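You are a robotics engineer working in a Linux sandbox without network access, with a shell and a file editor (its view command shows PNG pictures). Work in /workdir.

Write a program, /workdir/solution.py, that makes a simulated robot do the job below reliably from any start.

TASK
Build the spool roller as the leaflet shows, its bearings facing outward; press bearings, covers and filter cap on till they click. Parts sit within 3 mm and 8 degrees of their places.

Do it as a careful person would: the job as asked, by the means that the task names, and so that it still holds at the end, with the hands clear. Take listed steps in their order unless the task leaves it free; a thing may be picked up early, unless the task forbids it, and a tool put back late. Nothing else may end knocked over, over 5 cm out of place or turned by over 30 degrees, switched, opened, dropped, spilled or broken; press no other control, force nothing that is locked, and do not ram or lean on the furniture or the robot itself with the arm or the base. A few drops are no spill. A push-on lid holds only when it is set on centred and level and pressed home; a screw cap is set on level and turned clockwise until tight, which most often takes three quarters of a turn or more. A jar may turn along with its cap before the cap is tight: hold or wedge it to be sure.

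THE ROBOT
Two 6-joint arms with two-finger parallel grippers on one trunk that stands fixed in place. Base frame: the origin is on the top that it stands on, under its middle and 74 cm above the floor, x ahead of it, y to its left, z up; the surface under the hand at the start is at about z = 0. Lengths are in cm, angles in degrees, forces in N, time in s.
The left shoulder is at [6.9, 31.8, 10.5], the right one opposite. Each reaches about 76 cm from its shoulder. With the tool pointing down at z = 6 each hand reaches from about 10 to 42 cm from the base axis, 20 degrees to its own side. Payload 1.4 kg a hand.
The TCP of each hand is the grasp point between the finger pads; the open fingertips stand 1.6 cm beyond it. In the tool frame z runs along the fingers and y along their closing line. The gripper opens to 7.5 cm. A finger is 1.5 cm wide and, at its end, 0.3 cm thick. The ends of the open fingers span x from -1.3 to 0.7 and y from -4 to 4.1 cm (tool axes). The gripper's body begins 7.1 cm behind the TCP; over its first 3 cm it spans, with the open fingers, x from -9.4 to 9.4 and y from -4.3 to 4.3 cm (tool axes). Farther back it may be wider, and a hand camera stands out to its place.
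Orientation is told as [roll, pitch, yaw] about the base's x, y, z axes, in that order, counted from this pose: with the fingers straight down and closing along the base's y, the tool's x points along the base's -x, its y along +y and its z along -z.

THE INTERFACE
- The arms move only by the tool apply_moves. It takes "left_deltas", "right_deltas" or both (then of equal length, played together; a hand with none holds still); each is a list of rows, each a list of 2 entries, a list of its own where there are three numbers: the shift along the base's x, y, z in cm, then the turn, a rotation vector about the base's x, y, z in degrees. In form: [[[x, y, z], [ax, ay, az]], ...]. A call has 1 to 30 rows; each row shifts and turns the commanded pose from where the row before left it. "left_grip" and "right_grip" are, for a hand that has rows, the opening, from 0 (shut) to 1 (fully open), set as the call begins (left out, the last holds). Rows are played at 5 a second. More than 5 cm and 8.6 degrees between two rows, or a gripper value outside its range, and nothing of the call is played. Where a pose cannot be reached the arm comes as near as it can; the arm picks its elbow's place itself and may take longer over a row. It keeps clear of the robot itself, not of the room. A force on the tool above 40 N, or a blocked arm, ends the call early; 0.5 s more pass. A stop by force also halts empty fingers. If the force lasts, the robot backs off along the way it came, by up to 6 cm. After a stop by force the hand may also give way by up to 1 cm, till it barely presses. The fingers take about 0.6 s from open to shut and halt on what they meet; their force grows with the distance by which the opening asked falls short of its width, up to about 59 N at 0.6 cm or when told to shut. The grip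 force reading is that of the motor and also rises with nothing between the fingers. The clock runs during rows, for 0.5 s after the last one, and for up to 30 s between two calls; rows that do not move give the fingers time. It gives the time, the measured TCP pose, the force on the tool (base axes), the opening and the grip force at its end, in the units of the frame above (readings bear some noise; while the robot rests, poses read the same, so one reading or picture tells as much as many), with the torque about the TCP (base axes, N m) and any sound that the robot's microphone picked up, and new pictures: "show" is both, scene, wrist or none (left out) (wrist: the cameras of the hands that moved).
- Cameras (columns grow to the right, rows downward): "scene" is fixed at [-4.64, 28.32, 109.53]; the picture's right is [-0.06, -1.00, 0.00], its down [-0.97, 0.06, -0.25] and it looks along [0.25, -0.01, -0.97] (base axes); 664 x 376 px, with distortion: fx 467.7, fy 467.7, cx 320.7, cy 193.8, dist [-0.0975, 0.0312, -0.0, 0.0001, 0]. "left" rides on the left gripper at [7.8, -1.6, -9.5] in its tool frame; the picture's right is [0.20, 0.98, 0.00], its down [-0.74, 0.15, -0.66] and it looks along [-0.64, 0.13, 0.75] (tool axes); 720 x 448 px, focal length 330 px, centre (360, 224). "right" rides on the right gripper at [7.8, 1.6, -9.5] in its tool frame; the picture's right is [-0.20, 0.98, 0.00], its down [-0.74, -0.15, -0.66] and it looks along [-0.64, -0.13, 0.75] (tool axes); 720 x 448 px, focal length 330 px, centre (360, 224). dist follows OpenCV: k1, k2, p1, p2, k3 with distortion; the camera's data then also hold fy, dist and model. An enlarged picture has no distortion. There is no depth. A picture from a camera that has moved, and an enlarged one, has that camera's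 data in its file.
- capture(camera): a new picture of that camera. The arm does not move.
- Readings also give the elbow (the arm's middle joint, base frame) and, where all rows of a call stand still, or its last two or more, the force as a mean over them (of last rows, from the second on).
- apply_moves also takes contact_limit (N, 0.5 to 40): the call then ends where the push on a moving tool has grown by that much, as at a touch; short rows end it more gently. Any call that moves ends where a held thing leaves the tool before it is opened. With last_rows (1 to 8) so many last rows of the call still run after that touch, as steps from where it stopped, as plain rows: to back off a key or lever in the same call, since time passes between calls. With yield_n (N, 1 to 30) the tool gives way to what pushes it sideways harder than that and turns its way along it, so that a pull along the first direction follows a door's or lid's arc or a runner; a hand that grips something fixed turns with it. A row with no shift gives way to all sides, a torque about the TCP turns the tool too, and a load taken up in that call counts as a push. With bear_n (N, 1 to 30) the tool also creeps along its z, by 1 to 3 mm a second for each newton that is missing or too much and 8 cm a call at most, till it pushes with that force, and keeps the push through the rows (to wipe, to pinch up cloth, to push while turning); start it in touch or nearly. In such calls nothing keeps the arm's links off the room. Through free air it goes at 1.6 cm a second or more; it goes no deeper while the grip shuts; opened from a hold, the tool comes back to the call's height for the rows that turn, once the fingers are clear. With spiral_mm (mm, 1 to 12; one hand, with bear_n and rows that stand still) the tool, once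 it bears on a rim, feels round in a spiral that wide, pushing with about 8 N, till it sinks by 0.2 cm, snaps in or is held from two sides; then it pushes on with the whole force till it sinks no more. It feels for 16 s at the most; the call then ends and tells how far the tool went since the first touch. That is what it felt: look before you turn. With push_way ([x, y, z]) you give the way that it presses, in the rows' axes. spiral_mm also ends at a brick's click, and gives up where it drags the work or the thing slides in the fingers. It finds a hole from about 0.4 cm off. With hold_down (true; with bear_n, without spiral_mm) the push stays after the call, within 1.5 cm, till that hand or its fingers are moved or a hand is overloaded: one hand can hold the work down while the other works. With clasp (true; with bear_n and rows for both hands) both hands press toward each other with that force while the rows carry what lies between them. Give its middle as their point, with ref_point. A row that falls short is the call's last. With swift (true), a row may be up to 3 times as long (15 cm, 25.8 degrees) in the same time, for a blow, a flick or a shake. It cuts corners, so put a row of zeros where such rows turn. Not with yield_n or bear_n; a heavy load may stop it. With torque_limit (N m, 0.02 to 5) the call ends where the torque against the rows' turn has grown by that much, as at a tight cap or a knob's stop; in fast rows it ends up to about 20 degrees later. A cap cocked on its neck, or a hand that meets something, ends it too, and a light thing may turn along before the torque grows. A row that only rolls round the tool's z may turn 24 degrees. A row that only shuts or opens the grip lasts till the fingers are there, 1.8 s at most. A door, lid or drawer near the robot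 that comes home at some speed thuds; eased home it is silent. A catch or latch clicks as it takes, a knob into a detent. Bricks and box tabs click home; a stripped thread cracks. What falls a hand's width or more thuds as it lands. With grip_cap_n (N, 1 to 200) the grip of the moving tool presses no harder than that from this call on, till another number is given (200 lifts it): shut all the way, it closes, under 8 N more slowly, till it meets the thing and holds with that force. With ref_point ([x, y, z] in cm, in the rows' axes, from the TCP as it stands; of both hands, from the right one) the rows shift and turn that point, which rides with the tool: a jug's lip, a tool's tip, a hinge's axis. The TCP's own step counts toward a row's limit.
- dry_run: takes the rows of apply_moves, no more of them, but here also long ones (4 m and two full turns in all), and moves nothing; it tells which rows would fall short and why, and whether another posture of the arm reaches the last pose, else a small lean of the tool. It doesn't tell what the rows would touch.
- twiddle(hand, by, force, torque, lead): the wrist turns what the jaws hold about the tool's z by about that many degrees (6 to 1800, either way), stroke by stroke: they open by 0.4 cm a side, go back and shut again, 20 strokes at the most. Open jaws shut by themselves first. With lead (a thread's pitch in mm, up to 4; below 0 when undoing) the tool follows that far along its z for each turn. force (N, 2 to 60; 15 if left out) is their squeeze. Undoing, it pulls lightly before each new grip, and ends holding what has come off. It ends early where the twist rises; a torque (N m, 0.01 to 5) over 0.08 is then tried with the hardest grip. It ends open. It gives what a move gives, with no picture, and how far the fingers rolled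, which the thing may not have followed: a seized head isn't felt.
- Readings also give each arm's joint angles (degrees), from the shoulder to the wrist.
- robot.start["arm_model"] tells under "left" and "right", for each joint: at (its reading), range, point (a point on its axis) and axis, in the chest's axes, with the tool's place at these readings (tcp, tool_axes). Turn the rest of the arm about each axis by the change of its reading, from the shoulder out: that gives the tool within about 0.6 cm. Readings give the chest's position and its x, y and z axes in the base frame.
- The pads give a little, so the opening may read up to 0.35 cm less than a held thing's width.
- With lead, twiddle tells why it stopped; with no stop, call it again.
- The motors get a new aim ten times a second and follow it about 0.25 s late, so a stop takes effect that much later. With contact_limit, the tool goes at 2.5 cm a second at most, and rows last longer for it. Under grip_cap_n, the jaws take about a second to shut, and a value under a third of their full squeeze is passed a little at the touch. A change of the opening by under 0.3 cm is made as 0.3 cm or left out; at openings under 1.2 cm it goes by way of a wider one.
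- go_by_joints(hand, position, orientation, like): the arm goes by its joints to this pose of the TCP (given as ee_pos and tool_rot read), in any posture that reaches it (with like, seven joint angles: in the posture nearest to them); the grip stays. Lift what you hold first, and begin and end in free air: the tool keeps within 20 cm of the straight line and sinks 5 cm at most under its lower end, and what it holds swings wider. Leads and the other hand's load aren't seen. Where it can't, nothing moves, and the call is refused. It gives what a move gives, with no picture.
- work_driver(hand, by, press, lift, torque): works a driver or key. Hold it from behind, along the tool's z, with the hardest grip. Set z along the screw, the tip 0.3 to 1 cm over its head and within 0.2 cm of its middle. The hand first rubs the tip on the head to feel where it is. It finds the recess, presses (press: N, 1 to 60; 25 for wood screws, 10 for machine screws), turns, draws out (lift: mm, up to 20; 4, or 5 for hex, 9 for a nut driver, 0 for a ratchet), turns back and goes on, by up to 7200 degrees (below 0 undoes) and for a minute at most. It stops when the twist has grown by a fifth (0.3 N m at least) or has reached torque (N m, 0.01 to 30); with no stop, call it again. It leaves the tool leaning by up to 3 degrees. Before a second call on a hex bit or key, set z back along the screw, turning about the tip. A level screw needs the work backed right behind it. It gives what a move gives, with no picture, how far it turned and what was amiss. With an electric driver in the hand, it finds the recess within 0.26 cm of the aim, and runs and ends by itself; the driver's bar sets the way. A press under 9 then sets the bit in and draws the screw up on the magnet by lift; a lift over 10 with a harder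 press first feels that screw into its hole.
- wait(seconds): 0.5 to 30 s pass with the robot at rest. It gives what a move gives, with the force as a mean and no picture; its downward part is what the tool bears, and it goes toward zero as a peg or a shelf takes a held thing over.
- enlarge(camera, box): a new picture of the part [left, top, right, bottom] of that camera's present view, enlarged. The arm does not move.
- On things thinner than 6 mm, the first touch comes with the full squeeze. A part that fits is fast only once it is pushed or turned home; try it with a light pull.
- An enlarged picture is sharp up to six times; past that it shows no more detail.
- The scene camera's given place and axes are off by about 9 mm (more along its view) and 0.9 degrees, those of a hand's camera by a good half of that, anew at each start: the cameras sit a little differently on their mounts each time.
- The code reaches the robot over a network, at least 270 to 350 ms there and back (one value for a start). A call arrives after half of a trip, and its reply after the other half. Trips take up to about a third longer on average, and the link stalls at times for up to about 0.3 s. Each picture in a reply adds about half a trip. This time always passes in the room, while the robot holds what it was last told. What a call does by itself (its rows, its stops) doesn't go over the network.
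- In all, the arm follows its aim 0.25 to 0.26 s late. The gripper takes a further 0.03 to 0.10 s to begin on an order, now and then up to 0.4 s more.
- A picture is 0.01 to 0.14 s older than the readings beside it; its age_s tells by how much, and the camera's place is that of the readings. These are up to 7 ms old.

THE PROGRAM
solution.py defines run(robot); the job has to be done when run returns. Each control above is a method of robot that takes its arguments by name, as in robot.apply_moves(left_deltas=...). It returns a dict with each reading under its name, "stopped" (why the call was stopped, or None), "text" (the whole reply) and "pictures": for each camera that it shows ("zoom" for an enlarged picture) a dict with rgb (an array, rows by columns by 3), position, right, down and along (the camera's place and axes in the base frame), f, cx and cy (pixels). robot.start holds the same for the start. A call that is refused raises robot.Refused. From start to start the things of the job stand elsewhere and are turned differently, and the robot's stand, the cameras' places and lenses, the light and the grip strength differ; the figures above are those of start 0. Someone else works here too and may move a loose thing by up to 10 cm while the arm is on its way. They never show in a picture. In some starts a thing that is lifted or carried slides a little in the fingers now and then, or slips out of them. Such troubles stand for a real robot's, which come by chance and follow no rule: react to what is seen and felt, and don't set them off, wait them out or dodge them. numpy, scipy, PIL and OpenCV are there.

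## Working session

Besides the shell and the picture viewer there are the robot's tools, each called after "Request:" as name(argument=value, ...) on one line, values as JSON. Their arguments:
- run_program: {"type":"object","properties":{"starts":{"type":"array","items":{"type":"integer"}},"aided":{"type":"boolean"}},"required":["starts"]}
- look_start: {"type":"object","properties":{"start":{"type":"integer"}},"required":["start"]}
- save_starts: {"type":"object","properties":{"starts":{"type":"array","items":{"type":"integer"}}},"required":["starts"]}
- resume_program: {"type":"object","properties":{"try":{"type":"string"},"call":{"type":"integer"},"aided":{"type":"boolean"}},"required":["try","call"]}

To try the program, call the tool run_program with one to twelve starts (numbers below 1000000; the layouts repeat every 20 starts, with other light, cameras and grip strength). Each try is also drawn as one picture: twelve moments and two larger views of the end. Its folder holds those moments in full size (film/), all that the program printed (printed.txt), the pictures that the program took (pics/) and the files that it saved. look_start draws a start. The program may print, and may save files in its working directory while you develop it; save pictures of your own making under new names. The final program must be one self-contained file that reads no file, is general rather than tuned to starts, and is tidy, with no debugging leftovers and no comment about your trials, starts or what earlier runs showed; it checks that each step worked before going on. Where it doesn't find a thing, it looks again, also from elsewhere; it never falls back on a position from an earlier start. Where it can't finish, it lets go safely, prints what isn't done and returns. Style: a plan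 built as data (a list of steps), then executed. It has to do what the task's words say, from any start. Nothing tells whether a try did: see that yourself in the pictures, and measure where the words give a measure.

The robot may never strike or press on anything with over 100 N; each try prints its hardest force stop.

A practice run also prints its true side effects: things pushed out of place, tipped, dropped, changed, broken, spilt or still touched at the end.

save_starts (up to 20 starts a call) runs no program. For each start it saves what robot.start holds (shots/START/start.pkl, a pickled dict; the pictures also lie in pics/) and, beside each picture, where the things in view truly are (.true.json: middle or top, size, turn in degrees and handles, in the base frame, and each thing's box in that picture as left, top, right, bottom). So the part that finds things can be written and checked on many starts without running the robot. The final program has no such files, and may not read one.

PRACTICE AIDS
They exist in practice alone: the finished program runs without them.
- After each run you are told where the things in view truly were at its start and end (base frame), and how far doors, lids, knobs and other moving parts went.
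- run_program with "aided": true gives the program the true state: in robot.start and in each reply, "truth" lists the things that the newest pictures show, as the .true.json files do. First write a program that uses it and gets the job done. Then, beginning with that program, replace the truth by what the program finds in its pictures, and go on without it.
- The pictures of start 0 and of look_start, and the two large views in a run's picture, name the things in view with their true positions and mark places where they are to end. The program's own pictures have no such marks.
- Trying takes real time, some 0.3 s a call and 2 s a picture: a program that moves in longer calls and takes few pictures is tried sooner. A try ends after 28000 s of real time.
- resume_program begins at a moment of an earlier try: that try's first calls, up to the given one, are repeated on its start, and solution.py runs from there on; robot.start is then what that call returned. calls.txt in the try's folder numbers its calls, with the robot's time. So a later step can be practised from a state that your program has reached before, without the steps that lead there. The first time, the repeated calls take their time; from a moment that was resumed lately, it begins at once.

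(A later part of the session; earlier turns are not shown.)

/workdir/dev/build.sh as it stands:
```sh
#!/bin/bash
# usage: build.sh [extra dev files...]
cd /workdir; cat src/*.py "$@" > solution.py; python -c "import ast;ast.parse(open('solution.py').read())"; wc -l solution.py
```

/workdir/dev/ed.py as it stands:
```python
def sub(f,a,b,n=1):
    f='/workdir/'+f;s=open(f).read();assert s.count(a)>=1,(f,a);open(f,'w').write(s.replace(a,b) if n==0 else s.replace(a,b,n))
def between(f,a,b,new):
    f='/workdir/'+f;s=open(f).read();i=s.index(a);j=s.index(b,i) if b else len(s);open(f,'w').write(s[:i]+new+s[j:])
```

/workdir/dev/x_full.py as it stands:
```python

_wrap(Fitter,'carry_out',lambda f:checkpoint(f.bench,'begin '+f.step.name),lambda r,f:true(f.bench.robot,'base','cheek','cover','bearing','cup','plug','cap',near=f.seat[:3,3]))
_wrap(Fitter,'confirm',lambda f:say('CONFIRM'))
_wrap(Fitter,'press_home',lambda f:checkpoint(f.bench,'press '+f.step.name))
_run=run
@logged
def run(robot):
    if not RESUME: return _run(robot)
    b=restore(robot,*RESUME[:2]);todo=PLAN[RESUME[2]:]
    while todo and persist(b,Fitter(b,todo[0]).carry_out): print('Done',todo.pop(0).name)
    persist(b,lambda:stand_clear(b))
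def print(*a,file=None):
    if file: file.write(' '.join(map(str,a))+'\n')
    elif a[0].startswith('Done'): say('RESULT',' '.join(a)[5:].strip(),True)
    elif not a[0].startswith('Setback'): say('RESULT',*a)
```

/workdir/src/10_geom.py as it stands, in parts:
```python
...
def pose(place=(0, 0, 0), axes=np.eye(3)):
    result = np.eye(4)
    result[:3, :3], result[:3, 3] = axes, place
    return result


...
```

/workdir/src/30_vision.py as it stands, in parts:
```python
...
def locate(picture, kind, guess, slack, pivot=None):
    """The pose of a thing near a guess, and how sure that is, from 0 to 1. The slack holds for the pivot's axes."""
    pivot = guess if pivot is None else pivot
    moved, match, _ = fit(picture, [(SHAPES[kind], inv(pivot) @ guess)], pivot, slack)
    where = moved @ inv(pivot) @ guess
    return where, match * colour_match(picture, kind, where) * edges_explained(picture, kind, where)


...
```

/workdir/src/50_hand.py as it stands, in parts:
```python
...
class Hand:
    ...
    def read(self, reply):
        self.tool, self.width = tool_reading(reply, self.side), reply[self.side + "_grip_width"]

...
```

```bash
cd /workdir && tail -70 src/30_vision.py && cat /tmp/t.py
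```

```text
    least, most = {"base": (30, 260), "cheek": (8, 110), "cover": (6, 80), "bearing": (0.3, 4), "plug": (1.5, 10),
                   "cup": (2.5, 16), "cap": (3, 16), "steel": (0.5, 5), "gleam": (0.08, 3)}[kind]
    found, cleaning = [], cv2.MORPH_CLOSE if kind == "bearing" else cv2.MORPH_OPEN
    for level in LEVELS:
        mask = (picture.paint(kind) > level).astype(np.uint8) * picture.open_view()
        mask = cv2.morphologyEx(mask, cleaning, np.ones((3, 3), np.uint8))
        count, labels, stats, middles = cv2.connectedComponentsWithStats(mask)
        places = picture.ground(middles, 1.8)
        ahead = apply(inv(picture.eye), places)
        areas = stats[:, cv2.CC_STAT_AREA] * (ahead[:, 2] / picture.focal) ** 2 * ahead[:, 2] / size(ahead)
        found += [((labels == k).astype(np.uint8), places[k]) for k in range(1, count)
                  if least < areas[k] < most and size(ahead[k]) < 50
                  and all(size(places[k] - place) > 0.15 * np.sqrt(most) for _, place in found)]
    return found


def shows_proper_face(picture, cover):
    """A cover's outline is much the same from both sides, but only its back is plain."""
    side = np.sign(apply(inv(cover), picture.eye[:3, 3])[2])
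    grid = [[(x, y, 0.22 * side) for y in np.linspace(-1, 1, 10)] for x in np.linspace(-3, 3, 30)]
    pixels = picture.pixels(apply(cover, grid))
    shade, shown = sample(picture.smooth(1.6), pixels)[..., 1], sample(picture.open_view(), pixels)
    contrast = np.percentile((abs(np.diff(shade)) * shown[:, 1:] * shown[:, :-1]).max(1), 60)
    return (contrast > 12) == (side > 0)


def locate_loose(picture, kind, guess, slack):
    """Like `locate`, for a thing that may lie either way up."""
    where, sure = locate(picture, kind, guess, slack)
    return where, sure * (0.7 if kind == "cover" and not shows_proper_face(picture, where) else 1)


# How a thing may lie: its tilt, and how readily that is believed.
RESTS = {"cheek": {0: 1, 90: 0.9, 153: 0.95, 226: 0.9, 270: 0.9}, "cover": {0: 1, 90: 0.9, 134: 0.95, 180: 1},
         "bearing": {0: 1, 90: 0.7}, "plug": {0: 1, 90: 1}, "cup": {0: 1, 60: 1, 90: 1, 180: 0.9},
         "cap": {0: 1, 25: 1, 90: 0.85, 180: 1}, "base": {0: 1}}


def identify(picture, kind, patch, place, tries):
    """The pose of a thing of this kind that best explains the patch, and how sure that is, from 0 to 1."""
    clear, small = picture.open_view()[::2, ::2], patch[::2, ::2]
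    slack = {"base": (0.7, 3), "cheek": (0.7, 8), "cover": (0.7, 10)}.get(kind, (0.7, 12))
    is_round = kind in ("bearing", "plug", "cup", "cap")
    results = []
    for tilt, belief in RESTS[kind].items():
        guesses = []
        is_even = kind in ("bearing", "plug") or kind == "cover" and tilt % 180 == 0
        yaws = range(0, 180 if is_even else 360, 30 if is_round else 12)
        for yaw in [0] if is_round and tilt % 180 == 0 else yaws:
            where = pose(place * [1, 1, kind != "base"], turn(yaw * Z) @ turn(tilt * X))
            for _ in range(4):
                drawn = picture.silhouette(SHAPES[kind], where, 2) * clear
                if drawn.any():
                    where = pose(place - picture.ground(2 * middle_of(drawn), place[2])) @ where
            guesses.append(((drawn & small).sum() / max((drawn | small).sum(), 1), where))
        guesses.sort(key=lambda guess: -guess[0])
        for k in range(tries):
            where, sure = locate_loose(picture, kind, guesses[k % len(guesses)][1], slack)
            results.append((where, sure * belief))
    return max(results, key=lambda result: result[1])


def find_on_edge(picture, place):
    """The pose of a bearing that stands on its edge near this place, going by its outline, and how sure that is."""
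    guesses = [guess for yaw in range(0, 180, 20) for guess in
               other_guesses(picture, [(SHAPES["bearing"], pose())], pose(place, turn(yaw * Z) @ turn(90 * X)), 1.5, 1)]
    where, sure = max((locate(picture, "bearing", guess, (0.4, 10)) for guess in guesses), key=lambda result: result[1])
    return where, 0.8 * sure


exec(open('/workdir/dev/lib.py').read())
P=load('034_start57');o=[]
for n in range(252,330):
    if P.L[n]['f']>1000:
        p=P[n];pl=p.ground([360,224],1.8);w,s=find_on_edge(p,pl)
        if s>.22:o.append('%d %.2f %s'%(n,s,pl[:2].round()))
print(o)
```

```bash
cd /workdir && cat src/60_bench.py
```

```text
# ---------------------------------------------------------------- what lies on the bench

# Where a hand goes to look round: x, y and yaw, at LOOKOUT_HEIGHT.
LOOKOUTS = {"right": [(18, -18, 10), (19, -2, 5)], "left": [(19, 59, 5), (21, 45, 5), (23, 31, 0), (20, 17, -5)]}
MORE_LOOKOUTS = [("right", 13, -6, 70), ("left", 13, 14, -75), ("left", 14, 50, 60), ("left", 29, 52, 30),
                 ("left", 32, 36, 0), ("left", 30, 20, -20), ("right", 30, -8, 30), ("right", 29, -24, 0),
                 ("right", 20, -40, -40), ("left", 23, 36, -100), ("left", 23, 26, 95), ("right", 23, -34, 95)]
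LOOKOUT_HEIGHT = 14
PAPER_STRIP = Shape(block(1.5, 4, 0, 30))     # the white cup does not stand out against the leaflet


def pointing_down(place, yaw):
    return pose(place, turn(yaw * Z) @ turn(180 * Y))


class Bench:
    """Both hands, and all that they have seen."""

    def __init__(self, robot):
        self.robot = robot
        self.hands = {side: Hand(self, side) for side in SIDE}
        self.base, self.base_lost = None, True
        self.loose = []        # things that lie about
        self.fitted = {}       # by their steps' names: things on the base, posed in its frame
        self.paper = {}        # by strips of 4 cm in y: each x at which the leaflet's foot was seen
        self.clothes = []      # a box for each heap of them
        self.failed = Counter()     # how often each kind of thing was tried in vain with each hold
        self.snags = []             # where the finger ends were to go in those tries
        self.vain_looks = []        # things that a close look did not bear out
        self.clicks = 0
        self.surveyed = False

    def listen(self, reply):
        self.clicks += sum(str(reply.get("heard")).count(word) for word in ("snap", "click"))
        return reply

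    def forget(self, thing):
        self.loose = [other for other in self.loose if other is not thing]

    def assembly(self):
        """The shapes of the base and of all that is on it, posed in its frame."""
        return [(SHAPES["base"], pose())] + [(SHAPES[thing.kind], thing.where) for thing in self.fitted.values()]

    def home_of(self, step):
        """A part's place in the base's frame. A cheek has play in its slot, and its pins move with it."""
        return self.fitted[step.cheek.name].where @ inv(step.cheek.seat) @ step.seat if step.cheek else step.seat

    def boxes(self, without=None):
        """All that the arms must keep off: the bench, the clothes, and then the firm things."""
        if not self.surveyed:
            return [BENCH, *CAMERA_STAND, Box(pose((60, 0, 0)), (43, 150, 9), 0)]
        boxes = [BENCH, *self.clothes, *CAMERA_STAND]
        boxes += [Box(foot @ pose((10, 0, 10)), (10, 3, 20), 0) for foot in self.leaflet_strips()]
        if self.base is not None:
            boxes += boxes_of("base", self.base)
        for thing in self.fitted.values():
            boxes += boxes_of(thing.kind, self.base @ thing.where)
        return boxes + [box for thing in self.loose if thing is not without
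                        for box in boxes_of(thing.kind, thing.where)]

    def leaflet_foot(self, y):
        """How far ahead the bench is free at this y."""
        strip = round(y / 4)
        if strip not in self.paper:
            return 55
        return np.median([x for other, feet in self.paper.items() if abs(other - strip) < 3 for x in feet])

    def leaflet_strips(self):
        """The pose of each strip of the leaflet, at its foot. It leans back."""
        return [pose((self.leaflet_foot(4 * strip), 4 * strip, 0), turn(20 * Y)) for strip in self.paper]

    def note_leaflet(self, picture):
        paper = (picture.paint("paper") > 0.5).astype(np.uint8) * picture.open_view()
        paper = cv2.morphologyEx(paper, cv2.MORPH_OPEN, np.ones((3, 3), np.uint8))
        count, labels, stats, _ = cv2.connectedComponentsWithStats(grown(paper, 2))
        for label in np.flatnonzero(stats[1:, cv2.CC_STAT_AREA] > 2500) + 1:
            rows, columns = np.nonzero(labels == label)
            places = picture.ground(np.c_[columns, rows], 0)
            nearer = picture.pixels(places - 1.5 * X)[:, None]
            on_bench = np.concatenate([sample(picture.paint("wood") * picture.open_view(), nearer[k:k + 30000])[:, 0]
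                                       for k in range(0, len(nearer), 30000)]) > 0.5
            places = places[on_bench & (size(places - picture.eye[:3, 3]) < 55) & (places[:, 0] > 38)]
            strips = np.rint(places[:, 1] / 4).astype(int)
            for strip in np.unique(strips):
                if (strips == strip).sum() > 20:
                    self.paper.setdefault(strip, []).append(np.median(places[strips == strip, 0]))

    def note_clothes(self, picture):
        """Heaps of cloth are taken to be a hand's width high."""
        cloth = (np.maximum(picture.paint("denim"), picture.paint("plug")) > 0.5).astype(np.uint8) * picture.open_view()
        cloth = cv2.morphologyEx(cloth, cv2.MORPH_OPEN, np.ones((9, 9), np.uint8))
        for outline in cv2.findContours(cloth, cv2.RETR_EXTERNAL, cv2.CHAIN_APPROX_NONE)[0]:
            places = picture.ground(outline[:, 0], 3)
            places = places[size(places - picture.eye[:3, 3]) < 55, :2].astype(np.float32)
            middle, sides, yaw = cv2.minAreaRect(places)
            if min(sides) > 8:
                half = np.array(sides) / 2 - 2.5
                self.clothes.append(Box(pose((*middle, 0), turn(yaw * Z)), (*half, 8), half.min()))

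    def fit_assembly(self, picture, guess, slack):
        """Fits the base with all that is on it. The cheeks may lean and rock in their slots."""
        parts, plays = self.assembly(), []
        carriers = [None] + [(STEP_NAMED[name].cheek or STEP_NAMED[name]).name for name in self.fitted]
        for cheek in (NEAR, FAR):
            if cheek.name in self.fitted:
                members = [k for k, name in enumerate(carriers) if name == cheek.name]
                plays.append(Play(members, apply(cheek.seat, (0, -2.6, 0)), (0, 0.03, 0.08, 1.5, 3, 0.3)))
                for k in members:
                    parts[k] = (parts[k][0], cheek.seat @ inv(self.fitted[cheek.name].where) @ parts[k][1])
        base, match, parts = fit(picture, parts, guess, slack, plays)
        in_view = (picture.silhouette(SHAPES["base"], base) * picture.open_view()).sum() > (picture.focal / 4.5) ** 2
        return Fitting(base, match * (in_view and angle(base[:3, 2], Z) < 12 and abs(base[2, 3]) < 4), parts)

    def base_guesses(self, picture):
        """Where else the base may be, the likeliest first."""
        if self.surveyed:
            yield from other_guesses(picture, self.assembly(), self.base, 4, 2)
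        for patch, place in patches(picture, "base"):
            if 5 < place[0] < 48:
                guess = identify(picture, "base", patch, place, 1)[0]
                for flip in (1, -1):
                    yield pose(guess[:3, 3] * [1, 1, 0], turn(heading(flip * guess[:3, 0]) * Z))

    def is_right_way_round(self, picture, fitting):
        """Only the ring tells which way round the base is. Once that is known, it is kept."""
        if self.surveyed:
            return angle(fitting.where[:3, 0], self.base[:3, 0]) < 60
        ring = picture.pixels(apply(fitting.where, lathe([(1.5, RING_TOP)], (0, RING_Y))))
        in_view = ((ring > 0) & (ring < picture.extent)).all() and sample(picture.open_view(), ring).mean() > 0.7
        return in_view and fitting.match > 0.8

    def find_base(self, picture, slack=(1.2, 4)):
        """Finds the base where it was, or else anywhere in the picture. Tells whether it did."""
        best = self.fit_assembly(picture, self.base, slack) if self.surveyed else Fitting(None, 0, [])
        for guess in self.base_guesses(picture) if best.match < 0.74 else []:
            other = self.fit_assembly(picture, guess, (1.2, 4))
            if other.match > max(0.7, best.match + 0.04) and self.is_right_way_round(picture, other):
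                best = other
        if best.match > 0.65:
            self.base = best.where
            for thing, (_, at) in zip(self.fitted.values(), best.parts[1:]):
                thing.where = at
        return best.match > 0.65

    def scan(self, hand):
        """Takes a whole picture, brings what is known up to date with it, and gives the loose things in it."""
        picture = hand.look_past_load()
        if not self.surveyed:
            self.note_leaflet(picture)
            self.note_clothes(picture)
        if self.find_base(picture):
            self.base_lost = False
        return self.note_things(picture, {step.kind: 0 for step in PLAN if step.name not in self.fitted})

    def peer(self, hand):
        """A bearing on its edge shows little of its seal, so each small grey or shiny patch gets an enlarged look."""
        picture, places, seen = self.past_assembly(hand.look()), [], []
        for kind in ("steel", "gleam"):
            for _, place in patches(picture, kind):
                on_base = (abs(apply(inv(self.base), place)[:2]) < (7.5, 12.5)).all()
                if self.is_at_hand(picture, place) and (kind == "steel" or on_base):
                    places += [place] * all(size(place - other) > 1.5 for other in places)
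        for place in places:
            close = self.past_assembly(hand.look([place], 2.5))
            seen += self.note_things(close, ["bearing"]) or self.note([Thing("bearing", *find_on_edge(close, place))])
        return [thing for thing in seen if thing in self.loose]

    def is_at_hand(self, picture, place):
        return 3 < place[0] < self.leaflet_foot(place[1]) and size(place - picture.eye[:3, 3]) < 45

    def past_assembly(self, picture):
        """The picture without the parts that are fitted."""
        return picture.behind([(SHAPES[thing.kind], self.base @ thing.where) for thing in self.fitted.values()])

    def note_things(self, picture, kinds):
        picture = self.past_assembly(picture)
        off_paper, seen = picture.behind([(PAPER_STRIP, foot) for foot in self.leaflet_strips()]), []
        for kind in kinds:
            for patch, place in patches(off_paper if kind == "cup" else picture, kind):
                if self.is_at_hand(picture, place):
                    seen.append(Thing(kind, *identify(picture, kind, patch, place, 1)))
        return self.note(seen)

    def note(self, seen):
        """Of the things seen, those that are believed. They replace what was known there."""
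        fresh = []
        for thing in sorted(seen, key=lambda thing: -thing.sure):
            if thing.sure > SURE and all(size(thing.place[:2] - other.place[:2]) > 1.8 for other in fresh):
                fresh.append(thing)
        self.loose = fresh + [old for old in self.loose if all(
            new.kind != old.kind or size(new.place[:2] - old.place[:2]) > (3.5 if new.kind == "bearing" else 6)
            for new in fresh)]
        return fresh

    def look_round(self):
        """Yields at once, and then the hand after each look from another lookout."""
        yield None
        for side, x, y, yaw in [(side, *at) for side in LOOKOUTS for at in LOOKOUTS[side]] + 2 * MORE_LOOKOUTS:
            hand = self.hands[side]
            with suppress(Setback):
                hand.other.park()
                lookout = pointing_down((x, y, LOOKOUT_HEIGHT), yaw + RANDOM.normal(0, 8))
                hand.travel(lookout, None if hand.load else 1.5)
                self.scan(hand)
            yield hand

    def seek_base(self):
        if all(self.base_lost for _ in self.look_round()):
            raise DeadEnd("the base is nowhere to be seen")

    def survey(self):
        for side, lookouts in LOOKOUTS.items():
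            hand = self.hands[side]
            for number, (x, y, yaw) in enumerate(lookouts):
                hand.travel(pointing_down((x, y, LOOKOUT_HEIGHT), yaw), 1.5 if number else FULL_OPENING)
                if number == 0:
                    hand.find_camera()
                    hand.grip(1.5)
                self.scan(hand)
            hand.park()
        self.seek_base()
        self.surveyed = True
```

```bash
cd /workdir && cat > /tmp/e.py <<'EOF'
exec(open('/workdir/dev/ed.py').read())
sub('src/30_vision.py','''    where, sure = max((locate(picture, "bearing", guess, (0.4, 10)) for guess in guesses), key=lambda result: result[1])
''','''    results = [locate(picture, "bearing", guess, (0.4, 10)) for guess in guesses]
    where, sure = max(results, key=lambda result: result[1], default=(pose(place), 0))
''')
EOF
python3 /tmp/e.py; dev/build.sh dev/x_log.py dev/x_full.py; grep -n "^SURE" src/*.py; timeout 550 python3 /tmp/t.py
```

```text
2155 solution.py
src/30_vision.py:4:SURE = 0.3     # a thing counts as seen from here on
['252 0.58 [24. 35.]', '253 0.51 [33. 35.]', '254 0.54 [27. 45.]', '255 0.38 [26. 48.]', '258 0.28 [24.  9.]', '260 0.34 [23. 31.]', '265 0.55 [ 24. -42.]', '270 0.28 [30.  5.]', '272 0.24 [30.  0.]', '274 0.49 [36.  1.]', '281 0.32 [31.  6.]', '282 0.41 [37.  7.]', '285 0.45 [26. 45.]', '286 0.35 [26. 49.]', '287 0.57 [30. 40.]', '288 0.45 [36. 46.]', '289 0.38 [36. 49.]', '290 0.22 [23. 88.]', '293 0.61 [26. 45.]', '294 0.28 [28. 32.]', '295 0.46 [26. 49.]', '296 0.50 [36. 49.]', '302 0.49 [24. 12.]', '303 0.45 [26. 45.]', '304 0.45 [26. 48.]', '305 0.38 [28. 23.]', '306 0.42 [28. 34.]', '308 0.59 [30. 32.]', '309 0.66 [30. 35.]', '310 0.31 [37.  6.]', '312 0.29 [35. 49.]', '313 0.30 [35. 45.]', '320 0.27 [31.  1.]', '321 0.35 [30.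  6.]', '322 0.28 [28. 26.]', '323 0.54 [26. 43.]', '325 0.26 [37.  1.]', '326 0.37 [31. 31.]', '327 0.28 [37.  6.]']
```

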